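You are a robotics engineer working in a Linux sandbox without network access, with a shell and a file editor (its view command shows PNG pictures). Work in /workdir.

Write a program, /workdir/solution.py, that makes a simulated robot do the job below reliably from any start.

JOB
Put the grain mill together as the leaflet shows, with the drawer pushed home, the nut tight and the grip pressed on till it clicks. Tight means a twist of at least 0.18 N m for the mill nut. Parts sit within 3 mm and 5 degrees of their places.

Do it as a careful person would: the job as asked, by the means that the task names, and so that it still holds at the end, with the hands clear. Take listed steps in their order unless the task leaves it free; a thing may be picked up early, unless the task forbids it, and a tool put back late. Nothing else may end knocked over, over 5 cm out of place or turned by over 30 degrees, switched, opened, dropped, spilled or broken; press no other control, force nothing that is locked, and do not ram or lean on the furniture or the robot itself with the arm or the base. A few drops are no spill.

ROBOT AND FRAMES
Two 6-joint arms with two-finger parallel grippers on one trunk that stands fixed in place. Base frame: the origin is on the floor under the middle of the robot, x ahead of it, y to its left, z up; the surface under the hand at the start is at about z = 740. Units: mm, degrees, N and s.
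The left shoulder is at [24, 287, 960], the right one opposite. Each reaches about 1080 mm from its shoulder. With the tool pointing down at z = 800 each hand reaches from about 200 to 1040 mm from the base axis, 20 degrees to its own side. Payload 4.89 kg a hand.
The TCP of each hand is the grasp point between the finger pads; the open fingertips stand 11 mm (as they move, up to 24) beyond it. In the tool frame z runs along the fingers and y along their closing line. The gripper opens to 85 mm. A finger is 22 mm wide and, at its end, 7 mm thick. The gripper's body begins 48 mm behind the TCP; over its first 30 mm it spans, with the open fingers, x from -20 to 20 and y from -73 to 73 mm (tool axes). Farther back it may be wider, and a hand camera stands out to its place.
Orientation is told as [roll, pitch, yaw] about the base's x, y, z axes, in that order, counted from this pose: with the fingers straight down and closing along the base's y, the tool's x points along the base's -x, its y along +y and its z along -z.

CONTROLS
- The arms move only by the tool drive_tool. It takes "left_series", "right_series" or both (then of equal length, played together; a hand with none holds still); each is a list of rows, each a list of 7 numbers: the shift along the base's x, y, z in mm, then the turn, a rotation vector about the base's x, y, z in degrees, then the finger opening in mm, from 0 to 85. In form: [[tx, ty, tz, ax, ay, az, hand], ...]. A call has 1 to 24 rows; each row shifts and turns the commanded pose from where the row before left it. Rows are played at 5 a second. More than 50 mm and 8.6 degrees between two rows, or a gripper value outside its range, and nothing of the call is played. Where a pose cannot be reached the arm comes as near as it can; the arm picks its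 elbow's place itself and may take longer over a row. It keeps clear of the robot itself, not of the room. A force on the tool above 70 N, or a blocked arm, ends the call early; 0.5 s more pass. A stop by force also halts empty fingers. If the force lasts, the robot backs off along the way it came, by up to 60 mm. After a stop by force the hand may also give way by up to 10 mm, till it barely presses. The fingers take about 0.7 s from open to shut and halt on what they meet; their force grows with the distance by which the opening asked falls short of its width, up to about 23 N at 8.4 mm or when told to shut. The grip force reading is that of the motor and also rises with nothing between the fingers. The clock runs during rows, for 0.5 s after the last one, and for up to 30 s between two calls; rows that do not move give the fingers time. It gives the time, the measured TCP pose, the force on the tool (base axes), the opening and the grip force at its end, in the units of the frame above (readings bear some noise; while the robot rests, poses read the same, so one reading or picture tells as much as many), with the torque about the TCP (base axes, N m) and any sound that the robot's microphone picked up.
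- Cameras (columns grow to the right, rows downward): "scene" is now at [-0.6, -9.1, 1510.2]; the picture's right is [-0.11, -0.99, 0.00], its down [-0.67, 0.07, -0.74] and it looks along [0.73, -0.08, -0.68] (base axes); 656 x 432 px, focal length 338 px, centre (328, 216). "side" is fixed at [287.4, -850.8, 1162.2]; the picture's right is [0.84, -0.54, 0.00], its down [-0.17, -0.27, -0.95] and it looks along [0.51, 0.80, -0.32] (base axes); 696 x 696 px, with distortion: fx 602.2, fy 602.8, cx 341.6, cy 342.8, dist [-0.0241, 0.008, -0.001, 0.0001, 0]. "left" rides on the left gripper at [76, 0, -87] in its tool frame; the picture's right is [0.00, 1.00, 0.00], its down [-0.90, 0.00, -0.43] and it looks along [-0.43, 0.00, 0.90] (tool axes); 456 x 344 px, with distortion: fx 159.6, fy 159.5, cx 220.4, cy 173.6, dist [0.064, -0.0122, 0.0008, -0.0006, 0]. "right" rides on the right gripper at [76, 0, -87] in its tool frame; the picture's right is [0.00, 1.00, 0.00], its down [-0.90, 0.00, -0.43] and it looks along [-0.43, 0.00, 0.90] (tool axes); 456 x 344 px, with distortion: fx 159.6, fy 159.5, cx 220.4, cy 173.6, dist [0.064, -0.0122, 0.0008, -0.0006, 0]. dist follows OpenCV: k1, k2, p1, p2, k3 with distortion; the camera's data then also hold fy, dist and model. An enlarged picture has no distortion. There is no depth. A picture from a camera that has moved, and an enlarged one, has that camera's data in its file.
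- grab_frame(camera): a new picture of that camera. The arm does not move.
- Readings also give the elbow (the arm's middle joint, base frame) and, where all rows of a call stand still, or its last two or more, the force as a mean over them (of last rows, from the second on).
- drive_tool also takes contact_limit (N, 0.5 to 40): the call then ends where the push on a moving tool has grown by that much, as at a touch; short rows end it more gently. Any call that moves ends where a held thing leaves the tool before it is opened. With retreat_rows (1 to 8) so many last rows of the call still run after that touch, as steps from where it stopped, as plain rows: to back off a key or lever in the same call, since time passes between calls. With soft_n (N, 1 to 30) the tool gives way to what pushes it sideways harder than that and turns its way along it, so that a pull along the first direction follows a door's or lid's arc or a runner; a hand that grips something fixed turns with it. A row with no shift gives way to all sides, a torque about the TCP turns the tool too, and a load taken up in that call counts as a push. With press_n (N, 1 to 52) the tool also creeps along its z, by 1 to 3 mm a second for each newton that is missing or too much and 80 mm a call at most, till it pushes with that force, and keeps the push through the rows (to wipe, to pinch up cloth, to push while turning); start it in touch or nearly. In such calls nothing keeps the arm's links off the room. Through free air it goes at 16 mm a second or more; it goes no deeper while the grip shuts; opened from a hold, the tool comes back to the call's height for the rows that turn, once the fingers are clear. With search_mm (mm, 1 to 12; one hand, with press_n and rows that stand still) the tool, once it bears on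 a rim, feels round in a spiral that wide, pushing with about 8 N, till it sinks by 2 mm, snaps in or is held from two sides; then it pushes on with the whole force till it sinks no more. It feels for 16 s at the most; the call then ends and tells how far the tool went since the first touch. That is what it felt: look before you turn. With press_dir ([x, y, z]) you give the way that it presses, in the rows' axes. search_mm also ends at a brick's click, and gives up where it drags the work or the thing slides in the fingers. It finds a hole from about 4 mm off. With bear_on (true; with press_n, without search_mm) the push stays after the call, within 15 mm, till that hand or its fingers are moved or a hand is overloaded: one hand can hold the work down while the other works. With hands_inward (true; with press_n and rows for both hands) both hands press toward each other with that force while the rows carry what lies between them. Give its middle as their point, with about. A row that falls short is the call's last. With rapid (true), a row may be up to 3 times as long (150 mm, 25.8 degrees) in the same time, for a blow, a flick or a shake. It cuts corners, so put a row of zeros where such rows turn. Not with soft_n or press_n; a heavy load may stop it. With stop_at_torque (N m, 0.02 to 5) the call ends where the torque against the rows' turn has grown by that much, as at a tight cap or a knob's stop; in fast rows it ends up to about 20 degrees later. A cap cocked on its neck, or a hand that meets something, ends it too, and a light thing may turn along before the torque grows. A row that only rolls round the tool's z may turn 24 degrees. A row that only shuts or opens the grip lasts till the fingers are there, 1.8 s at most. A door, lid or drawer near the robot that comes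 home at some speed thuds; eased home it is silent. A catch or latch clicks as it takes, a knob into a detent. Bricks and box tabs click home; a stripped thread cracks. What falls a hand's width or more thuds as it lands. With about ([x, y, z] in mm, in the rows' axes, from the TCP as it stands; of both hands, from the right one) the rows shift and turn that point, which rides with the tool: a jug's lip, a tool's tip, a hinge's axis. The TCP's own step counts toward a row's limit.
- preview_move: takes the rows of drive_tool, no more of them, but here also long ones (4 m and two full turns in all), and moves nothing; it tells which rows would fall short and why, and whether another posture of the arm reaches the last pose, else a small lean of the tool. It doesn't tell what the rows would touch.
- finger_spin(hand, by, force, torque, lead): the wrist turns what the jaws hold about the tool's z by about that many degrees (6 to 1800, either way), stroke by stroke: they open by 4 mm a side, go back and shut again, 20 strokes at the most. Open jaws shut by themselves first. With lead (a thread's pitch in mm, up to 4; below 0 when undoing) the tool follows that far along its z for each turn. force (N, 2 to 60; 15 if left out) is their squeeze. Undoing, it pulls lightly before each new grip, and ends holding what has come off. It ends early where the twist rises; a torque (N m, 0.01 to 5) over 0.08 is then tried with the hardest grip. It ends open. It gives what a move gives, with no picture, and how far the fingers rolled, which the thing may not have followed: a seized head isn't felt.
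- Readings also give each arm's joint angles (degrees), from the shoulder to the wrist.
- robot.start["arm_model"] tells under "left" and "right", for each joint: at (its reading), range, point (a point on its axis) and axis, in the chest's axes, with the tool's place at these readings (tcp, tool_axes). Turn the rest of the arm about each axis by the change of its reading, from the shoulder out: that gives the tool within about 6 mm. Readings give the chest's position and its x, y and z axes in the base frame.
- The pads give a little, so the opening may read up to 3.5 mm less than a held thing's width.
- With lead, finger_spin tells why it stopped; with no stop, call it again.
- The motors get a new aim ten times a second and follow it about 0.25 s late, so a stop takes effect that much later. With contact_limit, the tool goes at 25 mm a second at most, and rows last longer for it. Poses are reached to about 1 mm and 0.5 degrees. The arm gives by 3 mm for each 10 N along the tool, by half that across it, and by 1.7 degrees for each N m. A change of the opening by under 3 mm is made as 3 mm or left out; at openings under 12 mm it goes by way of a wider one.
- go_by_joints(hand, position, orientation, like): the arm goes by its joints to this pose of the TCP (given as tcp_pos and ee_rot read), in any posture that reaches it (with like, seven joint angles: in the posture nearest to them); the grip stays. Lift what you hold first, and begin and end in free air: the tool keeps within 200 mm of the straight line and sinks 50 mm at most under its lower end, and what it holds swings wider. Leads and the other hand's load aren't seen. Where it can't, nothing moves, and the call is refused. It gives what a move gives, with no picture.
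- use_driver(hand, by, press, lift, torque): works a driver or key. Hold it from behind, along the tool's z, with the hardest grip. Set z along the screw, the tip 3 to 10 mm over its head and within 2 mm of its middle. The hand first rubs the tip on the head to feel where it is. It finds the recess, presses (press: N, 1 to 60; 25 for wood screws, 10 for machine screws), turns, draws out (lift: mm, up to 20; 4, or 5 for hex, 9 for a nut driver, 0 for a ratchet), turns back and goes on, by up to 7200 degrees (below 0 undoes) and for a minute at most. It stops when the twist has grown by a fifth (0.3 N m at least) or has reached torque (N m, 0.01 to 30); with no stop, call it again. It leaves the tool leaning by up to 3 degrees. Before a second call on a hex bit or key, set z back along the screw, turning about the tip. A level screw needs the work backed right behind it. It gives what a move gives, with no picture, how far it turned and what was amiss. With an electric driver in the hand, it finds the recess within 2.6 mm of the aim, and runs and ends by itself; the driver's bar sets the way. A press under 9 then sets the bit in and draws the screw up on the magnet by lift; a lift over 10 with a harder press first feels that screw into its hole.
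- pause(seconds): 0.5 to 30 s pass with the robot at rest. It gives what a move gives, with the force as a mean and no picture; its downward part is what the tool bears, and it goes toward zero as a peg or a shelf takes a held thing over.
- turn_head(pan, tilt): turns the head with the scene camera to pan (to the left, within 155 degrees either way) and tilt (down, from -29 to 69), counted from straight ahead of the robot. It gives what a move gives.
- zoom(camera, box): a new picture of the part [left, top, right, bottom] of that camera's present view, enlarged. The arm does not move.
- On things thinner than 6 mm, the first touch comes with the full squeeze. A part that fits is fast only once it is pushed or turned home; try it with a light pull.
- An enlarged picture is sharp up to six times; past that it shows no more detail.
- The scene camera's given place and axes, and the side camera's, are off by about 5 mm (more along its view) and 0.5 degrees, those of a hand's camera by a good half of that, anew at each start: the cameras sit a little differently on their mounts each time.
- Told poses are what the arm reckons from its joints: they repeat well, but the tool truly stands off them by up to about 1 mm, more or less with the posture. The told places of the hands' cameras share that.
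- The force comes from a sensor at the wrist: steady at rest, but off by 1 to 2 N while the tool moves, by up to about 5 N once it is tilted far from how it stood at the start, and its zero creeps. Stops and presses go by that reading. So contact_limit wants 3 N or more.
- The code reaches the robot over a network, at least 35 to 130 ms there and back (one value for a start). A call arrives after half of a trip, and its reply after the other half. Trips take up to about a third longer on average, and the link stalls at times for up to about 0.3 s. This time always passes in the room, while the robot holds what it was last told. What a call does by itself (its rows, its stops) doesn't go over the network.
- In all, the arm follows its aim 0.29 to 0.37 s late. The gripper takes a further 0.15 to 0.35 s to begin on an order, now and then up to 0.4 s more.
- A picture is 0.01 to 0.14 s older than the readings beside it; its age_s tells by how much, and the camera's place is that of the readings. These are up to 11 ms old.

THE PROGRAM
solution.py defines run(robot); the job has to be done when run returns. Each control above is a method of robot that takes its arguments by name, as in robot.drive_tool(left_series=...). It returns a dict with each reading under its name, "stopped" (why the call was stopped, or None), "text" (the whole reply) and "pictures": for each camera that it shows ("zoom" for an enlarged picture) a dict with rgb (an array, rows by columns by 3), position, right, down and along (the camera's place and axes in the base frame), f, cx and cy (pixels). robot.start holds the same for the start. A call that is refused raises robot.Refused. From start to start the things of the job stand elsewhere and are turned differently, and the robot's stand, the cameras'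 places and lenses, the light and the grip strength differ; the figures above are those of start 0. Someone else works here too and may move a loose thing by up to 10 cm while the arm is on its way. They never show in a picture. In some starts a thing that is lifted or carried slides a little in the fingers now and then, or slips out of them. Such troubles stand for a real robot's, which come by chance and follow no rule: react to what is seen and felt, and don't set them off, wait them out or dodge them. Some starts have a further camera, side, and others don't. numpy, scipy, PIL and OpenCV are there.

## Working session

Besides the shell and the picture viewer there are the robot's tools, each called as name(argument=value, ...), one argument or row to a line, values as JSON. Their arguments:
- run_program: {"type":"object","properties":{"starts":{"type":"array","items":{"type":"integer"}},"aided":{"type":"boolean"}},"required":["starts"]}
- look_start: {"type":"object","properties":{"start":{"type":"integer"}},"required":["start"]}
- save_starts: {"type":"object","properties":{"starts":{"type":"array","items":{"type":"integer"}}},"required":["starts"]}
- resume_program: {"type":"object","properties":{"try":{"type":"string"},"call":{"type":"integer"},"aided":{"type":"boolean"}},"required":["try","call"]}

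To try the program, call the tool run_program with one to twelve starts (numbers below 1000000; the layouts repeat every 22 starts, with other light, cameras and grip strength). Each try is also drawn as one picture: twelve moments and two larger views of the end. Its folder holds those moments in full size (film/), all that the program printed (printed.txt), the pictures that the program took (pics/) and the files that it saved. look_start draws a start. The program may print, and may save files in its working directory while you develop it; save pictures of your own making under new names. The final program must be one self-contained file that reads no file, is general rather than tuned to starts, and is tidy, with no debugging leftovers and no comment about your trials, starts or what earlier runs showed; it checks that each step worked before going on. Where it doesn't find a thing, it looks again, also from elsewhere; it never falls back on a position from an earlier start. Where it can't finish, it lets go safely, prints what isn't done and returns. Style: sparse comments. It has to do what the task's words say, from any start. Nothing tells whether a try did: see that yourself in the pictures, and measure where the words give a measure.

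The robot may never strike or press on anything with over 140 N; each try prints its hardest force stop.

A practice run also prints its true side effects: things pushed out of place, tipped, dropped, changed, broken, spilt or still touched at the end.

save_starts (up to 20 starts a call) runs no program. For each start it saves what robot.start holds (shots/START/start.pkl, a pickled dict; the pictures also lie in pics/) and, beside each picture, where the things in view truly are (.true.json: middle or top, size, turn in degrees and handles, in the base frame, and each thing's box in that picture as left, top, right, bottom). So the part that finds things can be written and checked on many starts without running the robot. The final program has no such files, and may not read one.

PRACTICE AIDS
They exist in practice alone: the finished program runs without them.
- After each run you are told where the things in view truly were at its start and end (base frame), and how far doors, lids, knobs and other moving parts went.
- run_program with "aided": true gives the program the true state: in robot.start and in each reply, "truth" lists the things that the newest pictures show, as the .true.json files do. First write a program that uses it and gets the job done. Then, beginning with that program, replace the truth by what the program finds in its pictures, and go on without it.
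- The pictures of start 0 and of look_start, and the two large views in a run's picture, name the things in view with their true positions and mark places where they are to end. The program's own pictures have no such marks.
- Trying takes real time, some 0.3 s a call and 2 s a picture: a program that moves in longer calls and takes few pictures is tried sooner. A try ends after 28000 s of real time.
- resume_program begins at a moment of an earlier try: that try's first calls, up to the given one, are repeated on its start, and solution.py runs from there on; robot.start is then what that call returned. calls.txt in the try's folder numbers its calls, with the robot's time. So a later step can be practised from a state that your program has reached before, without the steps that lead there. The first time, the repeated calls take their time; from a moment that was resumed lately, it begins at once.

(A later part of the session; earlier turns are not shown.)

```bash
cd /workdir; cat src/c_see.py src/cc_find.py
```

```text
# ---------------------------------------------------------------- pictures

PIXEL_SHIFT = -0.5
FAINT_EDGE = 3.0


def hidden(eye, q, things, slack=1.0):
    """Which points (in the eye's frame) lie behind one of the (shape, pose) things."""
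    covered = np.zeros(len(q), bool)
    rays = unit(q)
    ends = (q - slack * rays).astype(np.float32)
    for shape, pose in things:
        T = inverse(eye) @ pose
        middle = apply(T, shape.middle)
        near = np.flatnonzero(~covered & (np.linalg.norm(np.cross(rays, middle), axis=1) < shape.radius))
        if not len(near):
            continue
        tris, normals = apply(T, shape.tris), shape.normals @ T[:3, :3].T
        offset = np.einsum('ij,ij->i', normals, tris[:, 0])
        tris, normals, offset = tris[offset < 0], normals[offset < 0], offset[offset < 0]
        hit = ends[near] @ normals.T.astype(np.float32) < offset
        for a, b in ((1, 0), (2, 1), (0, 2)):
            hit &= ends[near] @ np.cross(tris[:, a], tris[:, b]).T.astype(np.float32) >= 0
        covered[near] = hit.any(1)
    return covered


class View:
    """An enlarged picture with its camera; `mounts` holds each camera's correction."""

    def __init__(self, picture, camera, mounts, blockers=()):
        self.rgb = np.asarray(picture['rgb'])
        self.height, self.width = self.rgb.shape[:2]
        self.f, self.centre = float(picture['f']), np.array([picture['cx'], picture['cy']], float) + PIXEL_SHIFT
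        self.told = shift(*picture['position'])
        axes = np.array([picture['right'], picture['down'], picture['along']], float).T
        self.told[:3, :3] = Rotation.from_matrix(axes).as_matrix()
        self.camera, self.mounts, self.blockers = camera, mounts, list(blockers)
        self.tone = np.sqrt(cv2.GaussianBlur(self.rgb.astype(np.float32), (0, 0), 0.7) + 6) * 20

    @property
    def pose(self):
        return self.told @ self.mounts[self.camera]

    def local(self, points):
        return apply(inverse(self.pose), points)

    def pixels(self, q):
        return self.centre + self.f * q[..., :2] / np.maximum(q[..., 2:], 1e-3)

    def within(self, uv, margin=3):
        return (uv > margin).all(-1) & (uv[..., 0] < self.width - 1 - margin) & (uv[..., 1] < self.height - 1 - margin)

    def index(self, uv):
        ij = (uv + 0.5).astype(np.int32)
        return np.clip(ij[..., 1], 0, self.height - 1), np.clip(ij[..., 0], 0, self.width - 1)

    def silhouette(self, things, grow=0):
        mask = np.zeros((self.height, self.width), np.uint8)
        for shape, pose in things:
            q = self.local(apply(pose, shape.tris))
            for corners in self.pixels(q[(q[..., 2] > 22).all(1)]):
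                cv2.fillConvexPoly(mask, np.round(np.clip(corners, -9000, 9000)).astype(np.int32), 1)
        return cv2.dilate(mask, np.ones((2 * grow + 1,) * 2, np.uint8)) > 0

    def clear_pixels(self):
        clear = ~self.silhouette(self.blockers, 8)
        clear[[0, -1]] = clear[:, [0, -1]] = False
        return clear.astype(np.uint8)

    def outline(self, shape, pose, others=(), most=500):
        """Indices of the shape's edge points that this view should show."""
        T = inverse(self.pose) @ pose
        q = apply(T, shape.dots)
        facing = np.einsum('nkj,nj->nk', shape.sides @ T[:3, :3].T, q) < 0
        shown = np.where(shape.sharp, facing.any(1), facing[:, 0] != facing[:, 1])
        index = np.flatnonzero(shown & (q[:, 2] > 20) & self.within(self.pixels(q)))
        if len(index) > 2 * most:
            index = index[np.linspace(0, len(index) - 1, 2 * most).astype(int)]
        in_front = [(shape, pose), *others, *(blocker for blocker in self.blockers if blocker[0] is not shape)]
        index = index[~hidden(self.pose, q[index], in_front)]
        return index[np.linspace(0, len(index) - 1, min(most, len(index))).astype(int)]

    def project(self, shape, pose, index):
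        """Camera points, pixels, picture normals and picture lengths of the indexed edge points."""
        T = inverse(self.pose) @ pose
        q, t = apply(T, shape.dots[index]), shape.tangents[index] @ T[:3, :3].T
        run = t[:, :2] - q[:, :2] * t[:, 2:] / q[:, 2:]
        normal = unit(np.c_[-run[:, 1], run[:, 0]])
        return q, self.pixels(q), normal, np.minimum(np.linalg.norm(run, axis=1), 1) * shape.span[index]

    def steps_across(self, uv, normal, reach):
        """Offsets along each normal, and the strength of the picture's edge where it peaks there."""
        count = int(np.ceil(reach)) + 2
        offsets = np.arange(-count, count + 1.0)
        sideways = np.c_[normal[:, 1], -normal[:, 0]]
        line = uv[:, None] + offsets[None, :, None] * normal[:, None]
        profile = sum(cv2.remap(self.tone, (line + s * sideways[:, None]).astype(np.float32), None, cv2.INTER_LINEAR,
                                borderMode=cv2.BORDER_REPLICATE) for s in (-2, -0.7, 0.7, 2)) / 4
        change = (profile[:, 2:] - profile[:, :-2]) / 2
        grey = change.mean(2)
        slope = np.sqrt(grey ** 2 + 3 * ((change - grey[..., None]) ** 2).mean(2))
        before, here, after = slope[:, :-2], slope[:, 1:-1], slope[:, 2:]
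        peak = (here >= before) & (here > after)
        exact = offsets[2:-2] + np.where(peak, 0.5 * (before - after) / np.minimum(before - 2 * here + after, -1e-6), 0)
        return exact, np.where(peak, here ** 2 / (here ** 2 + FAINT_EDGE ** 2), 0)

    def match(self, shape, pose, index, reach):
        """For each edge point: miss (mm), weight, and the direction in which moving it closes the miss."""
        q, uv, normal, length = self.project(shape, pose, index)
        scale = q[:, 2] / self.f
        sigma = np.maximum(reach / scale, 1.0)[:, None]
        offsets, strength = self.steps_across(uv, normal, min(2.5 * sigma.max(), 45))
        merit = strength * np.exp(-0.5 * (offsets / sigma) ** 2)
        best = (np.arange(len(q)), merit.argmax(1))
        pull = np.c_[normal, -np.einsum('ij,ij->i', normal, q[:, :2]) / q[:, 2]]
        return offsets[best] * scale, merit[best], length, pull, q


def fit(shape, pose, views, spread, reaches=(3, 2, 1.2, 0.7, 0.4), others=(), axes=np.eye(3), mount_spread=None):
    """Moves the shape onto the views' edges. `spread` is how far it may be off along and about `axes`; with
    `mount_spread` the camera's mount is corrected too. Returns the pose and the share of its edges that show."""
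    prior = np.diag(1 / np.square(np.r_[spread, [1e-4] * 6 if mount_spread is None else mount_spread]))
    basis, moved, share = np.kron(np.eye(2), axes), np.zeros(12), 0.0
    for k, reach in enumerate(np.repeat(reaches, 2)):
        if k % 4 == 0:
            shown = [view.outline(shape, pose, others) for view in views]
        middle = apply(pose, shape.middle)
        H, g, found, total = prior.copy(), -prior @ moved, 0.0, 1e-9
        for view, index in zip(views, shown):
            if len(index) < 5:
                continue
            miss, merit, length, pull, q = view.match(shape, pose, index, reach)
            push = pull @ view.pose[:3, :3].T
            J = np.c_[np.c_[push, np.radians(np.cross(apply(view.pose, q) - middle, push))] @ basis,
                      -pull, -np.radians(np.cross(q, pull))]
            H += J.T @ (J * (merit * length)[:, None])
            g += J.T @ (merit * length * miss)
            found, total = found + merit @ length, total + length.sum()
        step = np.linalg.solve(H, g)
        moved += step
        pose, share = nudged(pose, basis @ step[:6], middle), found / total
        if mount_spread is not None:
            views[0].mounts[views[0].camera] = views[0].mounts[views[0].camera] @ nudged(np.eye(4), step[6:])
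    return pose, share
# ---------------------------------------------------------------- finding things

# Warmth, greenness, lightness and grain of each paint against the table top: usual values, and how far they stray.
PAINTS = {'board': ((-0.2, 0.01, -0.63, 0.03), (0.09, 0.025, 0.35, 0.15)),
          'brass': ((1.05, 0.33, -0.6, 0.2), (0.4, 0.14, 0.8, 0.4)),
          'cream': ((0.125, 0.045, -0.3, 0.07), (0.08, 0.022, 0.5, 0.2)),
          'granite': ((0.045, -0.01, -0.45, 0.18), (0.1, 0.03, 0.45, 0.07)),
          'iron': ((-0.07, 0.043, -1.0, 0.1), (0.1, 0.025, 0.45, 0.3)),
          'paper': ((0.0, -0.01, 0.0, 0.05), (0.1, 0.04, 0.4, 0.3)),
          'steel': ((-0.05, -0.01, -0.3, 0.2), (0.1, 0.03, 0.7, 0.25)),
          'wood': ((0.48, 0.05, -0.5, 0.08), (0.16, 0.06, 0.7, 0.3)),
          'dark': ((0.0, 0.0, -2.0, 0.2), (1.0, 1.0, 1.0, 1.0))}
EDGE_BINS = 12


def blurred(image, sigma):
    return cv2.GaussianBlur(image.astype(np.float32), (0, 0), sigma)


def as_bytes(shares):
    return (shares * 255).astype(np.uint8)


class Overview(View):
    """Pictures from one place, joined as if taken straight down, with maps of edges and of each paint."""

    def __init__(self, views, extent=480.0):
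        eye = views[0].pose[:3, 3]
        frame, f = shift(*eye) @ turn('x', 180), eye[2] - TABLE
        maps, corners = [], []
        for v in views:
            lens = np.array([[v.f, 0, v.centre[0]], [0, v.f, v.centre[1]], [0, 0, 1]])
            maps.append(lens @ v.pose[:3, :3].T @ frame[:3, :3])
            rays = np.array([(x, y, 1) for x in (0, v.width) for y in (0, v.height)]) @ np.linalg.inv(maps[-1]).T
            corners.append(np.clip(f * rays[:, :2] / np.maximum(rays[:, 2:], 0.05), -extent, extent))
        low, size = np.vstack(corners).min(0), np.ceil(np.ptp(np.vstack(corners), axis=0)).astype(int) + 1
        to_ray = np.array([[1 / f, 0, low[0] / f], [0, 1 / f, low[1] / f], [0, 0, 1]])
        total, weight = np.zeros((size[1], size[0], 3), np.float32), np.full((size[1], size[0]), 1e-6, np.float32)
        for v, M in zip(views, maps):
            share = np.minimum(cv2.distanceTransform(v.clear_pixels(), cv2.DIST_L2, 3), 30)
            warp = partial(cv2.warpPerspective, M=M @ to_ray, dsize=tuple(size),
                           flags=cv2.INTER_LINEAR | cv2.WARP_INVERSE_MAP)
            share, rgb = warp(share), warp(blurred(v.rgb, max(0.3, 0.35 * v.f / f)))
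            total, weight = total + rgb * share[..., None], weight + share
        self.valid = cv2.erode((weight > 0.5).astype(np.uint8), np.ones((7, 7), np.uint8), borderValue=0) > 0
        cx, cy = -low - PIXEL_SHIFT
        picture = dict(rgb=(total / weight[..., None]).astype(np.uint8), f=f, cx=cx, cy=cy, position=eye,
                       right=frame[:3, 0], down=frame[:3, 1], along=frame[:3, 2])
        super().__init__(picture, 'down', {'down': np.eye(4)})
        self.edges = self.edge_maps()
        self.blank = cv2.distanceTransform((~self.valid | (self.edges.max(0) < 50)).astype(np.uint8), cv2.DIST_L2, 3)
        self.paints, self.cover = self.paint_maps(), None

    def within(self, uv, margin=3):
        return super().within(uv, margin) & self.valid[self.index(uv)]

    def paint_maps(self):
        logs = np.log(blurred(self.rgb, 1.0) + 4)
        light = logs.mean(2)
        table = np.median(logs[self.valid & (light > np.percentile(light[self.valid], 45))], 0)
        bare = (self.valid & (self.blank > 25) & (np.abs(light - table.mean()) < 0.4))[::4, ::4]
        cast = blurred((logs[::4, ::4] - table) * bare[..., None], 30) / (blurred(bare, 30) + 0.01)[..., None]
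        r, g, b = np.moveaxis(logs - table - cv2.resize(cast, light.shape[::-1]), 2, 0)
        grain = np.sqrt(np.maximum(blurred(light ** 2, 3) - blurred(light, 3) ** 2, 0))
        traits = r - b, g - (r + b) / 2, (r + g + b) / 3, grain
        return np.stack([as_bytes((1 + sum(((t - m) / s) ** 2 for t, m, s in zip(traits, *paint)) / 6) ** -3)
                         for paint in PAINTS.values()])

    def edge_maps(self):
        xx = yy = xy = 0
        grey = self.tone.mean(2)
        for layer in [grey] + [self.tone[..., k] - grey for k in range(3)]:
            gx, gy = (cv2.Sobel(layer, cv2.CV_32F, *d, scale=1 / 8) for d in ((1, 0), (0, 1)))
            xx, yy, xy = xx + blurred(gx * gx, 1), yy + blurred(gy * gy, 1), xy + blurred(gx * gy, 1)
        maps = []
        for a in np.arange(EDGE_BINS, dtype=np.float32) * 2 * np.pi / EDGE_BINS:
            along = np.maximum((xx - yy) * np.cos(a) + 2 * xy * np.sin(a), 0) / (xx + yy + FAINT_EDGE ** 2)
            maps.append(as_bytes(blurred(cv2.dilate(along ** 2, np.ones((3, 3), np.uint8)), 1.3)))
        return np.stack(maps)

    def screen(self, things, paint):
        """Notes how high the known things stand at each pixel: endlessly high where they could pass for the paint."""
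        eye, cover = self.pose[:3, 3], np.where(self.valid, -np.inf, np.inf).astype(np.float32)
        for shape, pose in things:
            tris, normals = apply(pose, shape.tris), shape.normals @ pose[:3, :3].T
            depth = np.einsum('ij,ij->i', normals, eye - tris[:, 0])
            corners = np.round(self.pixels(self.local(tris))).astype(np.int32)
            faces = np.full(cover.shape, -1, np.int32)
            for k in sorted(np.flatnonzero(depth > 0), key=tris[..., 2].max(1).__getitem__):
                cv2.fillConvexPoly(faces, corners[k], int(k))
            at = np.nonzero(faces >= 0)
            k, rays = faces[at], np.c_[(self.centre - np.c_[at[::-1]]) / self.f * [1, -1], np.ones(len(at[0]))]
            height = eye[2] - depth[k] / np.maximum((normals[k] * rays).sum(1), 1e-3)
            height = np.clip(height, tris[k, :, 2].min(1), tris[k, :, 2].max(1))
            cover[at] = np.maximum(cover[at], np.where(np.isin(shape.paint, (paint, 'paper'))[k], np.inf, height))
        self.cover = cv2.dilate(cover, np.ones((3, 3), np.uint8))

    def spots(self, paint, height, step, radius):
        """Grid cells over the table where the paint shows at that height, with edges nearby."""
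        shows = (self.paints[list(PAINTS).index(paint)] > 100) & (self.cover < TABLE) & (self.blank < radius)
        rows, columns = np.nonzero(shows[::2, ::2])
        rays = (2 * np.c_[columns, rows] - self.centre) / self.f * [1, -1]
        return np.round((self.pose[:2, 3] + rays * (self.pose[2, 3] - height)) / step).astype(int)

    def tally(self, shape, rest, places):
        """Paint found, paint in sight, edges found and edges in sight, with the shape at each of the places."""
        R, eye = rest[:3, :3], (self.pose[:3, 3] - places).astype(np.float32)

        def look(points):
            rays = points.astype(np.float32) - eye[:, None]
            at = self.index(np.float32(self.centre) + rays[..., :2] / rays[..., 2:] * np.float32([-self.f, self.f]))
            return at, rays, rays[..., 2] + np.float32(self.pose[2, 3]) > self.cover[at]

        def facing(points, normals):
            return np.maximum(unit(eye) @ normals.T, 0) * (eye @ normals.T > (points * normals).sum(1))

        skin, dots = shape.exposed(rest)
        points, normals = apply(rest, shape.skin[skin]), shape.normals[shape.skin_face[skin]] @ R.T
        at, _, free = look(points)
        weight = free * facing(points, normals) / len(skin)
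        paints = np.array([list(PAINTS).index(p) for p in shape.paint[shape.skin_face[skin]]])
        result = [(self.paints[(paints, *at)] * weight).sum(1) / 255, weight.sum(1)]

        points, t = apply(rest, shape.dots[dots]), (shape.tangents[dots] @ R.T).astype(np.float32)
        at, rays, free = look(points)
        sides = shape.sides[dots] @ R.T
        grazing = np.abs(unit(eye) @ sides.mean(1).T) < 0.3
        fronting = facing(points, sides[:, 0]) + facing(points, sides[:, 1]) > 0
        weight = free * np.where(shape.sharp[dots], fronting, grazing) / len(dots)
        run = t[:, :2] - rays[..., :2] * t[:, 2:] / rays[..., 2:]
        bins = np.round(np.arctan2(run[..., 0], run[..., 1]) * EDGE_BINS / np.pi).astype(int) % EDGE_BINS
        return np.array(result + [(self.edges[(bins, *at)] * weight).sum(1) / 255, weight.sum(1)])

    def paint_shown(self, shape, pose, others):
        """How much of the shape's surface is in sight, and how much of that has the right paint."""
        q, normals = self.local(apply(pose, shape.skin[:500])), shape.normals[shape.skin_face[:500]] @ pose[:3, :3].T
        area = -np.einsum('ij,ij->i', unit(q), normals @ self.pose[:3, :3])
        index = np.flatnonzero((area > 0.1) & self.within(self.pixels(q)))
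        index = index[~hidden(self.pose, q[index], [(shape, pose), *others])]
        paints = np.array([list(PAINTS).index(p) for p in shape.paint[shape.skin_face[index]]], int)
        right = self.paints[(paints, *self.index(self.pixels(q[index])))] / 255
        return np.array([right @ area[index], area[index].sum()]) / len(q)


def resting(shape, attitude):
    return shift(z=-apply(attitude, shape.tris.reshape(-1, 3))[:, 2].min()) @ attitude


# How each thing is sought: the paint that gives it away, that paint's height and its distance from the thing's
# anchor, the turns to try, and the anchor.
Look = namedtuple('Look', 'paint height reach turns anchor')
ON_FLOOR = (4, 4, 0.05, 0.02, 0.02, 4)
LOOKS = {'board': Look('board', 8, 40, range(0, 180, 4), (0, 0, 0)),
         'housing': Look('wood', 80, 40, range(0, 360, 6), (0, 0, 0)),
         'leaflet': Look('iron', 45, 20, range(-120, -59, 2), (121, -76, 0)),
         'hopper': Look('cream', 70, 20, [0], (0, 0, 47)),
         'drawer': Look('wood', 30, 15, range(0, 360, 6), (0, 45, 26)),
         'runner': Look('granite', 24, 12, [0, 20, 40], (0, 0, 10)),
         'bed stone': Look('granite', 24, 6, [0], (0, 0, 10)),
         'crank': Look('iron', 20, 6, range(0, 360, 5), (-48, 0, 5)),
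         'nut': Look('brass', 20, 6, [0], (0, 0, 8)),
         'grip': Look('wood', 24, 6, range(0, 360, 20), (0, 0, 25)),
         'washer': Look('steel', 16, 6, [0], (0, 0, 2))}


def turns_for(name, attitude, step):
    return [0] if name in ROUND and abs(attitude[2, 2]) > 0.99 else range(0, 360, step)


def judge(shape, pose, overviews, others, spread):
    """Fits a guess to the overviews; returns how well paint and edges agree, and the pose."""
    pose, share = fit(shape, pose, overviews, spread, (3.5, 2.2, 1.4), others)
    right, seen = sum(o.paint_shown(shape, pose, others) for o in overviews)
    return np.sqrt(right / (seen + 0.02)) * share, pose


def screened(overviews, others, paint):
    for o in overviews:
        o.screen([(shape, pose) for shape, pose in others if shape.high[2] > 2 * BOARD], paint)


def agreement(shape, rest, places, overviews):
    """How well the paint and how well the edges agree, with the shape at each of the places."""
    chunks = np.array_split(places, len(places) // 1500 + 1)
    right, seen, found, edges = np.hstack([sum(o.tally(shape, rest, c) for o in overviews) for c in chunks])
    return np.sqrt(right / (seen + 0.1)), found / (edges + 0.1)


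def best_guesses(shape, rests, places, overviews, keep):
    """Those pairs of a turn and a place that agree best with the overviews and differ from each other."""
    table = np.array([np.prod(agreement(shape, rest, places, overviews), 0) for rest in rests])
    guesses = []
    for k in np.argsort(-table, axis=None)[:3000]:
        guess = shift(*places[k % len(places)]) @ rests[k // len(places)]
        if not any(alike(guess, T, 7, 45) for T in guesses):
            guesses.append(guess)
            if len(guesses) == keep:
                break
    return guesses


def search(name, overviews, others, allowed, lie=0):
    """The pose of a thing that agrees best with the overviews, and how well. `others` bear it or hide it; `lie`
    picks one of its attitudes."""
    shape, look, attitude = SHAPES[name], LOOKS[name], ATTITUDES.get(name, [np.eye(4)])[lie]
    if lie:
        look = look._replace(reach=look.reach + 10, turns=turns_for(name, attitude, 8))
    step = 3.0 if shape.radius < 40 else 6.0 if name == 'board' else 4.0
    screened(overviews, others, look.paint)
    cells = np.vstack([o.spots(look.paint, TABLE + look.height, step, shape.radius) for o in overviews])
    if not len(cells):
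        return 0.0, None
    pad = int(look.reach / step)
    grid = np.zeros(np.ptp(cells, axis=0) + 2 * pad + 1, np.uint8)
    grid[tuple((cells - cells.min(0) + pad).T)] = 1
    cells = np.argwhere(Relief.widened(grid, pad)) + cells.min(0) - pad
    floor, loose = Relief(others), name in ATTITUDES
    places = np.c_[cells * step, floor.under(cells * step)]
    if loose:
        overhanging = np.c_[cells * step, floor.wide[-1][floor.cells(places)]]
        places = np.unique(np.vstack([places, overhanging]).round(1), axis=0)
    places = places[(places[:, 2] < TABLE + 3 * BOARD) & allowed(places)]
    if not len(places):
        return 0.0, None
    rests = [turn('z', a) @ resting(shape, attitude @ inverse(shift(*look.anchor))) for a in look.turns]
    if len(places) * len(rests) > 30000 and np.ptp(look.turns) > 90:
        rough = np.max([agreement(shape, rest, places, overviews)[0] for rest in rests[::len(rests) // 8]], 0)
        places = places[np.argsort(-rough)[:900]]
    guesses = best_guesses(shape, rests, places, overviews, 20)
    if loose:
        guesses = [T for T in guesses if not floor.buries(apply(T, shape.cloud))] or guesses
    score, pose = best_of(judge(shape, T, overviews, others, ON_FLOOR) for T in guesses[:6])
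    if loose:
        for start in (pose, shift(z=5) @ pose):
            askew, other = judge(shape, start, overviews, others, (4, 4, 2, 3, 3, 4))
            if askew > 1.12 * score:
                score, pose = askew / 1.12, other
    return score, pose


def rummage(name, overviews, others, allowed, near):
    """Like `search`, for a part near a point that may lie any way up, also on or against other things."""
    shape, look, rng = SHAPES[name], LOOKS[name], np.random.default_rng(0)
    screened(overviews, others, look.paint)
    grid = np.moveaxis(np.mgrid[-220:221:4, -220:221:4, 2:210:4], 0, -1).reshape(-1, 3) + (*near[:2], TABLE)
    grid = grid[allowed(grid)]
    shown, seen, size = 0, 0, min(shape.radius, 20 if name == 'crank' else 50)
    for o in overviews:
        at = o.index(o.pixels(o.local(grid)))
        paint = blurred(o.paints[list(PAINTS).index(look.paint)] * (o.cover < np.inf) * (o.blank < size), size / 2.5)
        shown, seen = shown + paint[at] * (grid[:, 2] > o.cover[at]), seen + (grid[:, 2] > o.cover[at])
    grid, places = grid[np.argsort(-shown / (seen + 1))[:20000]], []
    while len(grid) and len(places) < 60:
        places.append(grid[0])
        grid = grid[np.linalg.norm(grid - grid[0], axis=1) > size / 2]
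    places = np.array(places)
    overviews = sorted(overviews, key=lambda o: -o.within(o.pixels(o.local(places))).sum())[:5]
    spins = Rotation.random(300 if name in (*ROUND, 'runner') else 2500, 0).as_rotvec(degrees=True)
    rests = [nudged(np.eye(4), np.r_[0, 0, 0, spin]) @ inverse(shift(*look.anchor)) for spin in spins]
    guesses = best_guesses(shape, rests, places, overviews, 24)
    cube = np.array([*itertools.product((-1, 0, 1), repeat=3)])
    for scale, keep in ((1, 16), (0.7, 12), (0.45, 8), (0.3, 6)):
        for k, T in enumerate(guesses):
            middle, spins = apply(T, shape.middle), np.vstack([np.zeros(3), rng.normal(0, 9 * scale, (20, 3))])
            rests = [shift(*-middle) @ nudged(T, np.r_[0, 0, 0, spin], middle) for spin in spins]
            guesses[k] = best_guesses(shape, rests, middle + cube * scale * (2 + size / 6), overviews, 1)[0]
        guesses = sorted(guesses, key=lambda T: -np.prod(agreement(shape, T, np.zeros((1, 3)), overviews)))[:keep]
    results = [judge(shape, T, overviews, others, (4, 4, 4, 5, 5, 5)) for T in guesses]
    possible = [apply(T, shape.cloud)[:, 2].min() > TABLE - 6 and allowed(apply(T, [look.anchor]))[0] for _, T in results]
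    return best_of((score * ok, T) for (score, T), ok in zip(results, possible))


def shade(view, points):
    uv = view.pixels(view.local(points)).astype(np.float32)
    return np.log(cv2.remap(view.tone.mean(2), uv.reshape(len(uv), -1, 2), None, cv2.INTER_LINEAR,
                            borderMode=cv2.BORDER_REPLICATE)).reshape(uv.shape[:-1])


def furrows_aligned(pose, views):
    """The bed stone's pose, turned so that its furrows match (they repeat every 30 degrees), and their contrast."""
    def lines(*offsets):
        line = [(x, y, 20) for x in np.linspace(9, 24, 12) for y in offsets]
        return np.concatenate([apply(turn('z', a), line) for a in range(0, 360, 30)])

    poses = np.array([pose @ turn('z', a) for a in np.arange(-15, 15, 0.5)])
    lands, furrows = placed(poses, lines(3.6, 6.1)), placed(poses, lines(4.5, 5.2))
    contrast = sum(shade(view, lands).mean(1) - shade(view, furrows).mean(1) for view in views)
    return poses[np.argmax(contrast)], contrast.max() / len(views)


def notch_evidence(pose, view, others):
    """For each of the six ways the slot may run: how much darker its mouth is than the stone, and how well it shows."""
    def wall(places):
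        return np.array([(np.sqrt(29.1 ** 2 - y ** 2), y, z) for y, z in places])

    inside = wall(itertools.product(np.linspace(-2.7, 2.7, 7), (1.6, 2.3, 3, 3.7)))
    around_it = wall([*itertools.product((-5, -4.4, 4.4, 5), (1.5, 2.5, 3.5, 4.5)),
                      *itertools.product(np.linspace(-4, 4, 9), (5.6, 6.2))])
    in_front = others + view.blockers
    dark, shown = np.zeros(6), np.zeros(6)
    for k in range(12):
        T = pose @ turn('z', 30 * k)
        q = view.local(apply(T, around_it))
        facing = unit(view.pose[:3, 3] - apply(T, (29, 0, 2))) @ T[:3, 0]
        if facing > 0.3 and view.within(view.pixels(q)).all() and not hidden(view.pose, q, in_front).any():
            tries = np.array([T @ turn('z', a) @ shift(z=z) for a in (-1.2, 0, 1.2) for z in (-0.6, 0, 0.6)])
            stone = np.percentile(shade(view, placed(tries, around_it)), 25, 1)
            mouth = np.percentile(shade(view, placed(tries, inside)), 75, 1)
            dark[k % 6], shown[k % 6] = (stone - mouth).max(), facing
    return dark, shown
```

```bash
cd /workdir; cat src/d_arm.py src/e_hand.py
```

```text
# ---------------------------------------------------------------- the robot's body

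DOWN = turn('y', 180)
CAMERA = shift(76, 0, -87) @ turn('y', -25.5) @ turn('z', 90)
JOINT_LOW = np.array([-100, -45, 14, -50, 14, -173.0])
JOINT_HIGH = np.array([100, 100, 155, 260, 166, 173.0])

# The corners of the hand that a folded wrist brings near the forearm.
HAND_CORNERS = np.array([(0, 71, -91), (0, -71, -91), (92, 0, -104), (-50, 0, -109.0)])


def fingertip(opening):
    return 11 + 0.93 * (np.sqrt(57 ** 2 - (opening / 2 - 5) ** 2) - 42.9)


def gripper_shape(opening):
    tip, gap = fingertip(opening), opening / 2
    knuckle = np.array([np.interp(opening, [0, 40, 85], v) for v in ([53, 59, 64], [-60, -73, -84])])
    s = Shape()

    def link(a, b, half, width):
        across = half * unit([a[1] - b[1], b[0] - a[0]])
        reach = half * unit(np.subtract(b, a))
        s.prism([a - reach - across, b + reach - across, b + reach + across, a - reach + across], -width, width, 'dark')

    side_on = np.array([[0, 0, 1, 0], [1, 0, 0, 0], [0, 1, 0, 0], [0, 0, 0, 1.0]])
    for half_turn in (0, 180):
        s.at(turn('z', half_turn))
        s.prism([(-11, gap), (11, gap), (11, gap + 7), (-11, gap + 7)], tip - 38, tip - 2, 'dark')
        s.box(-9, 9, gap, gap + 7, tip - 2, tip, 'dark').box(-7.5, 7.5, gap + 7, gap + 13, tip - 38, tip - 6, 'dark')
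        s.at(turn('z', half_turn) @ side_on)
        link((gap + 8, tip - 41), (gap + 24, tip - 46), 7, 14)
        link((gap + 24, tip - 46), knuckle, 7, 14)
        link((gap + 8, tip - 41), (13, -75), 6, 19.5)
    s.at(side_on).prism([(-41, -100), (41, -100), (41, -78), (15, -47), (-15, -47), (-41, -78)], -18, 18, 'dark')
    s.at(np.eye(4)).lathe([(0, -200), (39, -200), (39, -97), (0, -97)], 'dark', 16)
    s.box(-55, -32, -20, 20, -119, -80, 'dark')
    return s.at(CAMERA).box(-14, 14, -14, 14, -26, -0.5, 'dark').box(-6, 6, 14, 60, -26, -10, 'dark').done(6)


class Gripper:
    """The hand's outline at an opening, as a shape and as points on it."""
    made = {}

    def __init__(self, opening):
        self.shape = gripper_shape(opening)
        points = np.vstack([self.shape.dots, self.shape.skin])
        cell = np.where(points[:, 2:] > -25, 5.0, 11.0)
        keys = np.c_[np.floor(points / cell), cell]
        self.points = points[np.unique(keys, axis=0, return_index=True)[1]]
        self.is_finger = self.points[:, 2] > fingertip(opening) - 34

    @classmethod
    def at(cls, opening):
        opening = int(np.clip(round(opening), 0, 85))
        if opening not in cls.made:
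            cls.made[opening] = cls(opening)
        return cls.made[opening]


class Arm:
    """Kinematics of one arm, elbow up. Poses and joint sets may come in stacks."""

    def __init__(self, start, side):
        model = start['arm_model'][side]
        points, across = np.array(model['point']), np.array(model['axis'][1])
        flat = points - np.outer(points @ across, across)
        self.sign = -1.0 if side == 'left' else 1.0
        self.shoulder = points[0] + start['chest position']
        self.upper, self.fore = np.linalg.norm(flat[3] - flat[1]), np.linalg.norm(flat[4] - flat[3])
        self.wrist = abs((points[6] - points[4]) @ np.array(model['axis'][5]))
        self.offset = (points[6] - points[0]) @ across
        self.tool = abs((np.array(model['tcp']) - points[5]) @ np.array(model['axis'][6]))

    @staticmethod
    def plane(bearing):
        c, s, zero = np.cos(bearing), np.sin(bearing), np.zeros_like(bearing)
        return np.stack([c, s, zero], -1), np.stack([-s, c, zero], -1)

    def joints(self, T):
        """Joint angles for the poses; NaN where out of reach."""
        x, z = T[..., :3, 0], T[..., :3, 2]
        w = T[..., :3, 3] - self.tool * z - self.shoulder
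        with np.errstate(invalid='ignore'):
            bearing = np.arctan2(w[..., 1], w[..., 0]) - np.arcsin(self.offset / np.hypot(w[..., 0], w[..., 1]))
            u, v = self.plane(bearing)
            a = unit(np.cross(z, v))
            r, h = ((w - self.wrist * a) * u).sum(-1), (w - self.wrist * a)[..., 2]
            elbow = np.arccos((r ** 2 + h ** 2 - self.upper ** 2 - self.fore ** 2) / (2 * self.upper * self.fore))
        lift = np.arctan2(r, h) - np.arctan2(self.fore * np.sin(elbow), self.upper + self.fore * np.cos(elbow))
        pitch = lift + elbow + np.arctan2(a[..., 2], (a * u).sum(-1))
        swing = np.arccos(np.clip(self.sign * (z * v).sum(-1), -1, 1))
        roll = np.arctan2(-(np.cross(a, x) * z).sum(-1), -(a * x).sum(-1))
        return np.degrees(np.stack([self.sign * bearing, lift, elbow, pitch, swing, self.sign * roll], -1))

    def links(self, q):
        bearing, lift, elbow, pitch, swing, roll = np.moveaxis(np.radians(q), -1, 0)[..., None]
        u, v = self.plane(self.sign * bearing[..., 0])
        knee = self.shoulder + self.upper * (np.sin(lift) * u + np.cos(lift) * UP)
        end = knee + self.fore * (np.sin(lift + elbow) * u + np.cos(lift + elbow) * UP)
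        a = np.cos(pitch - lift - elbow) * u + np.sin(pitch - lift - elbow) * UP
        z = np.sin(swing) * np.cross(v, a) + self.sign * np.cos(swing) * v
        x = -np.cos(roll) * a - np.sin(self.sign * roll) * np.cross(z, a)
        return knee, end, v, a, x, z

    def pose(self, q):
        _, end, v, a, x, z = self.links(q)
        T = np.zeros(np.shape(q)[:-1] + (4, 4))
        T[..., :3, :] = np.stack([x, np.cross(z, x), z, end + self.offset * v + self.wrist * a + self.tool * z], -1)
        T[..., 3, 3] = 1
        return T

    def balls(self, q):
        """Centres of balls of radius BALL that cover the forearm and the wrist."""
        knee, end, v, a, _, z = self.links(q)
        first = end + self.offset * v
        second = first + self.wrist * a
        rods = ((knee, end, 8), (end - 25 * self.sign * v, first, 5), (first - 25 * a, second, 4),
                (second - 25 * z, second + 40 * z, 3))
        return np.stack([p + (e - p) * t for p, e, n in rods for t in np.linspace(0, 1, n)], -2)

    @staticmethod
    def slack(q):
        return np.nan_to_num(np.minimum(q - JOINT_LOW, JOINT_HIGH - q).min(-1), nan=-1.0)


BALL = 52.0


class Relief:
    """Height map of the table's things, widened by a few margins, for clearance tests."""
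    CELL, ORIGIN, SIZE = 1.5, np.array([150.0, -900.0]), (800, 1200)
    MARGINS = (2.0, 5.0, 10.0, 20.0)

    def __init__(self, things):
        height = np.full(self.SIZE, TABLE, np.float32)
        tris = np.vstack([np.empty((0, 3, 3))] + [apply(T, s.tris[s.normals @ T[2, :3] > 1e-3]) for s, T in things])
        cells = np.round((tris[..., 1::-1] - self.ORIGIN[::-1]) / self.CELL * 16).astype(np.int32)
        tops = tris[..., 2].max(1)
        for i in np.argsort(tops):
            cv2.fillConvexPoly(height, cells[i], float(tops[i]), cv2.LINE_8, 4)
        self.height = height

    @cached_property
    def wide(self):
        return [self.widened(self.height, m / self.CELL) for m in self.MARGINS]

    @cached_property
    def domes(self):
        coarse = cv2.dilate(self.height, np.ones((5, 5), np.uint8))[::4, ::4]
        return np.max([self.widened(coarse, r / (4 * self.CELL)) + np.sqrt(BALL ** 2 - max(r - 12, 0) ** 2)
                       for r in (24, 36, 48, 60)], 0)

    @staticmethod
    def widened(height, cells):
        size = 2 * max(1, round(cells)) + 1
        return cv2.dilate(height, cv2.getStructuringElement(cv2.MORPH_ELLIPSE, (size, size)))

    def cells(self, points, step=1):
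        ij = np.nan_to_num((points[..., :2] - self.ORIGIN) / (self.CELL * step) + 0.5).astype(int)
        return np.clip(ij[..., 0], 0, self.SIZE[0] // step - 1), np.clip(ij[..., 1], 0, self.SIZE[1] // step - 1)

    def under(self, points):
        return self.height[self.cells(points)]

    def buries(self, points):
        """Whether much of a part would lie inside other things."""
        return np.mean(points[:, 2] < self.under(points) - 15) > 0.25

    def room(self, points, lift=1.0):
        """The widest margin that each stack of points keeps; `lift` scales the margin asked for below them."""
        ij, room = self.cells(points), np.zeros(points.shape[:-2])
        if not points.shape[-2]:
            return room + self.MARGINS[-1]
        for margin, height in zip(self.MARGINS, self.wide):
            room = np.where((points[..., 2] - height[ij]).min(-1) >= max(lift * margin, 0.7), margin, room)
        return room

    def rise_needed(self, points):
        """How far each stack of points has to rise to pass safely; below zero where it could sink."""
        return (self.wide[2][self.cells(points)] + 16 - points[..., 2]).max(-1)

    def ball_room(self, centres):
        return (centres[..., 2] - self.domes[self.cells(centres, 4)]).min(-1)


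def least_distance(a, b):
    """Between two sets of points, for stacks of sets."""
    return np.linalg.norm(a[..., :, None, :] - b[..., None, :, :], axis=-1).min((-1, -2))


def placed(T, points):
    return points @ np.swapaxes(T[..., :3, :3], -1, -2) + T[..., None, :3, 3]
# ---------------------------------------------------------------- moving and looking

class Setback(Exception):
    """A step did not go as meant; it may be tried again."""


class Hand:
    def __init__(self, cell, side):
        self.cell, self.side = cell, side
        self.arm = Arm(cell.robot.start, side)
        self.opening = min(85.0, float(self.read('grip_width')))
        self.outward = -self.arm.sign
        self.home = shift(420, 540 * self.outward, 1090) @ DOWN
        self.perch = shift(620, 300 * self.outward, 1090) @ DOWN
        self.holds, self.hold, self.held_width = None, None, 0.0
        self.blocked = []

    def read(self, name):
        return np.array(self.cell.reading[f'{self.side}_{name}'], float)

    @property
    def pose(self):
        T = shift(*self.read('tcp_pos'))
        T[:3, :3] = Rotation.from_euler('xyz', self.read('ee_rot'), degrees=True).as_matrix()
        return T @ DOWN

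    @property
    def width(self):
        return float(self.read('grip_width'))

    @property
    def parked(self):
        return distance(self.pose, self.home) < 20

    @property
    def other(self):
        return next(hand for hand in self.cell.hands if hand is not self)

    def rows(self, steps, **options):
        """Plays steps of six numbers; returns why they were cut short, or None."""
        series = [[*map(float, step), float(self.opening)] for step in steps]
        for i in range(0, len(series), 24):
            reply = self.cell.call('drive_tool', **{f'{self.side}_series': series[i:i + 24]}, **options)
            stopped = reply['stopped'] or 'out of reach' * ('out of reach' in reply['text'])
            if self.holds and self.width < (0.5 * self.held_width if 'left the tool' in str(stopped) else 0.5):
                name, self.holds = self.holds, None
                log('LOST', name, (self.pose @ self.hold)[:3, 3].round(0))  # DEV
                self.cell.lose(name, 'slipped out of the fingers', self.pose @ self.hold)
            if stopped:
                return stopped
        return None

    def follow(self, poses, pace=45.0, **options):
        """Goes through the poses in straight pieces of at most `pace` mm a row."""
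        steps, here = [], self.pose
        for T in poses:
            step = np.r_[T[:3, 3] - here[:3, 3], twist_between(here, T)]
            count = int(max(np.linalg.norm(step[:3]) / pace, np.linalg.norm(step[3:]) / min(8.3, pace / 3.5))) + 1
            steps, here = steps + [step / count] * count, T
        return self.rows(steps, **options)

    def slide(self, offset, pace=10.0, **options):
        count = int(np.linalg.norm(offset) / pace) + 1
        return self.rows([np.r_[offset, 0, 0, 0] / count] * count, **options)

    def settle(self, goal):
        """Reaches a nearby pose closely; the joints ignore very small steps, so it comes in by a larger one."""
        aside = self.arm.pose(self.arm.joints(goal) + [0.25, -0.35, -0.2, 0.25, 0.25, 0.25])
        for _ in range(3):
            stopped = self.follow([aside, aside, goal], 25)
            if stopped:
                raise Setback(stopped)
            if distance(self.pose, goal) < 0.3:
                return

    def feel(self, offset, limit, pace=1.0):
        """Slides until something resists; returns whether it did."""
        stopped = self.slide(offset, pace, contact_limit=limit)
        log('feel', np.round(offset, 1), stopped and stopped[:17], self.pose[:3, 3].round(1), self.read('force'), self.width)  # DEV
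        return bool(stopped)

    def sink(self, level, limit=4.0):
        """Goes down to a level, or until it bears twice at one height; returns how far above the level it is."""
        caught = np.inf
        for _ in range(25):
            left = self.pose[2, 3] - level
            quick = left > 16 and caught > left + 4
            if not self.feel(UP * -(left - 10 if quick else min(left, 16)), 8 if quick else limit, 4 if quick else 1):
                if not quick and left <= 16:
                    break
                continue
            left = self.pose[2, 3] - level
            if caught - left < 1:
                break
            caught = left
            self.slide(UP * 2.5)
        return self.pose[2, 3] - level

    def set_fingers(self, opening):
        self.opening = float(np.clip(opening, 0, 85))
        self.rows([np.zeros(6)])

    def withdraw(self, opening, back=45.0):
        self.set_fingers(opening)
        self.slide(self.pose[:3, 2] * -back, 15)

    def reaches(self, poses, relief, slack=0.0):
        """Which poses the arm can take with its links clear of the table's things and of the robot itself."""
        q, give = self.arm.joints(poses), min(slack, 0)
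        balls, other = np.nan_to_num(self.arm.balls(q)), self.other.arm
        wrist = balls[..., 7::2, :]
        apart = least_distance(wrist, other.balls(other.joints(self.other.home))[7::2]) > 2 * BALL + 40
        apart &= least_distance(wrist, other.shoulder[None]) > 275 + 5 * give
        apart &= least_distance(balls[..., 6:8, :], placed(poses, HAND_CORNERS)) > 73 + give
        apart &= (np.hypot(balls[..., 7:, 0], balls[..., 7:, 1]) > 300 + 20 * give).all(-1)
        for blocked in self.blocked:
            apart &= np.abs(q - blocked).max(-1) > 6 + give
        return (self.arm.slack(q) > slack) & (relief.ball_room(balls) > 8) & apart

    def strain(self, poses, relief, openings):
        """How awkward each pose is, with the fingers at these openings; infinite where it can't be taken."""
        cramped = np.maximum(14 - self.arm.slack(self.arm.joints(poses)), 0) / 7
        cost = np.where(self.reaches(poses, relief, 1), cramped, np.inf)
        able = np.flatnonzero(np.isfinite(cost))
        room = np.full(len(able), 20.0)
        for gripper in map(Gripper.at, openings):
            room = np.minimum(room, relief.room(placed(poses[able], gripper.points[gripper.is_finger]), 0))
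            room = np.minimum(room, relief.room(placed(poses[able], gripper.points[~gripper.is_finger]), 0.5))
        cost[able] += np.interp(room, [0, 2, 5, 10, 20], [1e9, 3, 1.2, 0.4, 0])
        return np.where(cost < 1e8, cost, np.inf)

    def sweep(self, start, end, pace):
        """Poses along the straight way in joint space, one row apart."""
        start, end = self.arm.joints(start), self.arm.joints(end)
        T = self.arm.pose(np.linspace(start, end, 25))
        moved = np.linalg.norm(np.diff(T[:, :3, 3], axis=0), axis=1)
        turned = np.array([np.linalg.norm(twist_between(a, b)) for a, b in zip(T, T[1:])])
        effort = np.r_[0, np.cumsum(np.maximum(moved / pace, turned / min(8.3, pace / 3.5)) + 1e-6)] * 1.04
        share = np.interp(np.linspace(0, effort[-1], int(effort[-1]) + 2), effort, np.linspace(0, 1, 25))
        return self.arm.pose(start + share[1:, None] * (end - start))

    def body(self):
        """Points on the hand and on what it holds, in the tool's frame."""
        points = Gripper.at(self.width).points
        return np.vstack([points, apply(self.hold, SHAPES[self.holds].cloud)]) if self.holds else points

    def route(self, goal, relief, pace):
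        """A clear way to the goal: out of the clutter, across, and in again."""
        points = self.body()

        def clear(poses, margin):
            return self.reaches(poses, relief, -3).all() and relief.room(placed(poses, points)).min() >= margin

        def exits(T):
            inward = unit((self.arm.shoulder - T[:3, 3]) * [1, 1, 0])
            least = min(relief.room(apply(T, points)), 5)
            for rise, slant in [(0, 0), *itertools.product((25, 50, 90, 140, 200, 270), (0, 0.4, 1.0, -0.7))]:
                way = np.array([shift(*(UP + slant * inward) * h) @ T for h in np.linspace(0, rise, rise // 20 + 1)])
                if clear(way[-1:], 10) and (rise == 0 or clear(way[1:], least)):
                    yield rise * (1 + abs(slant)), way[-1]

        pairs = sorted(itertools.product(exits(self.pose), exits(goal)), key=lambda pair: pair[0][0] + pair[1][0])
        for margin, via in itertools.product((20, 10), ([], [self.perch])):
            for (_, first), (_, last) in pairs[:60]:
                stops = [first, *via, last]
                way = np.concatenate([self.sweep(a, b, pace) for a, b in zip(stops, stops[1:])])
                if clear(way, 10) and (len(way) < 4 or clear(way[1:-2], margin)):
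                    return [first, first, *way, last, goal]
        raise Setback('no clear way for the arm')

    def low_route(self, goal, relief):
        """A way that keeps a load just above what it passes and well over the table; None if there is none."""
        start, points, least, best = self.pose, self.body(), np.inf, None
        straight = np.array([start, *self.sweep(start, goal, 11)])
        bow = np.outer(np.sin(np.linspace(0, np.pi, len(straight))), np.cross(UP, (goal - start)[:3, 3]))
        for bend in (0, -0.15, 0.15, -0.3, 0.3, -0.5, 0.5):
            way = straight.copy()
            way[:, :3, 3] += bend * bow
            way[1:-1, 2, 3] = min(start[2, 3], goal[2, 3])
            way[:, 2, 3] += np.maximum(relief.rise_needed(placed(way, points)), 0)
            able = [self.reaches(shift(z=rise) @ way, relief, -3) for rise in range(0, 200, 20)]
            way[:, 2, 3] += 20 * np.argmax(able, 0)
            ramps = 30 * np.maximum(np.abs(np.subtract.outer(range(len(way)), range(len(way)))) - 2, 0)
            way[:, 2, 3] = (grey_closing(way[:, 2, 3], 9) - ramps).max(1)
            overhang = np.maximum(self.cell.front + 110 - (way @ self.hold)[:, 0, 3], 0)
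            cost = (way[:, 2, 3] - TABLE + 3 * overhang).sum() * (1 + 2 * bend ** 2)
            if cost < least and self.reaches(way, relief, -3).all():
                least, best = cost, [way[0], *way[:-1:2], way[-1], way[-1], goal]
        return best

    def travel(self, goal):
        """Goes to a goal by a clear way; if the arm doesn't get through, it backs out and shuns that goal."""
        if not self.other.parked and goal is not self.home:
            self.other.travel(self.other.home)
        pace, relief, start = 30.0 if self.holds else 45.0, self.cell.relief(), self.pose
        way = self.holds and self.low_route(goal, relief) or self.route(goal, relief, pace)
        stopped = self.follow(way, pace)
        if stopped or distance(self.pose, goal) > 8:
            log('BLOCKED', stopped, self.arm.joints(self.pose).round(), self.arm.joints(goal).round(), self.read('force'))  # DEV
            if goal is not self.home:
                self.blocked.append(self.arm.joints(goal))
                passed = np.argmin([np.linalg.norm(T - self.pose) for T in way])
                self.follow([*way[:passed][::-1], start], pace)
            raise Setback('the arm did not get through')

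    def park(self):
        """Frees the fingers, rises out of the clutter and goes home."""
        if self.opening < 3:
            self.withdraw(self.width + 14)
        if not self.parked:
            self.slide(UP * max(960 - self.pose[2, 3], 0), 20)
            try:
                self.travel(self.home)
            except Setback:
                self.slide(UP * max(1060 - self.pose[2, 3], 0), 20)
                self.cell.call('go_by_joints', hand=self.side, position=self.home[:3, 3].tolist(),
                               orientation=[0, 0, 0], like=np.insert(self.arm.joints(self.home), 2, 0).tolist())

    def view(self, box):
        reply = self.cell.robot.zoom(camera=self.side, box=[float(b) for b in box])
        return View(reply['pictures']['zoom'], self.side, self.cell.mounts, self.blockers(self.pose))

    def blockers(self, pose):
        load = [(SHAPES[self.holds], pose @ self.hold)] if self.holds else []
        return [(Gripper.at(self.width).shape, pose)] + load

    def sees(self, pose, points, things, slack=8.0):
        """Which of the points the camera would see from a pose."""
        eye = pose @ CAMERA
        q = apply(inverse(eye), points)
        return (np.abs(q[:, :2]) < q[:, 2:] * [1.1, 0.85]).all(1) & ~hidden(eye, q, things + self.blockers(pose), slack)

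    def view_of(self, points, border=12.0):
        """A list with an enlarged picture of the points; empty if they are out of sight."""
        lens = self.cell.robot.start['pictures'][self.side]
        size = np.array(lens['rgb'].shape[1::-1], float)
        q = apply(inverse(self.pose @ CAMERA @ self.cell.mounts[self.side]), points)
        q = q[q[:, 2] > 15]
        if not len(q):
            return []
        xy = q[:, :2] / q[:, 2:]
        r2 = np.minimum((xy ** 2).sum(1, keepdims=True), 3.0)
        k1, k2 = lens.get('dist', (0, 0))[:2]
        uv = [lens['cx'], lens['cy']] + lens['f'] * xy * (1 + k1 * r2 + k2 * r2 ** 2)
        low, high = np.clip(uv.min(0), 0, size), np.clip(uv.max(0), 0, size)
        if (high - low).min() <= 0:
            return []
        half = size * np.clip((((high - low) / 2 + border * lens['f'] / np.median(q[:, 2])) / size).max(), 1 / 12, 0.5)
        middle = np.clip((low + high) / 2, half, size - half)
        return [self.view([*np.maximum(middle - half, 0), *np.minimum(middle + half, size)])]

    def tiles(self):
        height, width = self.cell.robot.start['pictures'][self.side]['rgb'].shape[:2]
        return [self.view([x * width, y * height, (x + 0.35) * width, (y + 0.35) * height])
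                for y in (0.02, 0.32) for x in (0.16, 0.46)]
```

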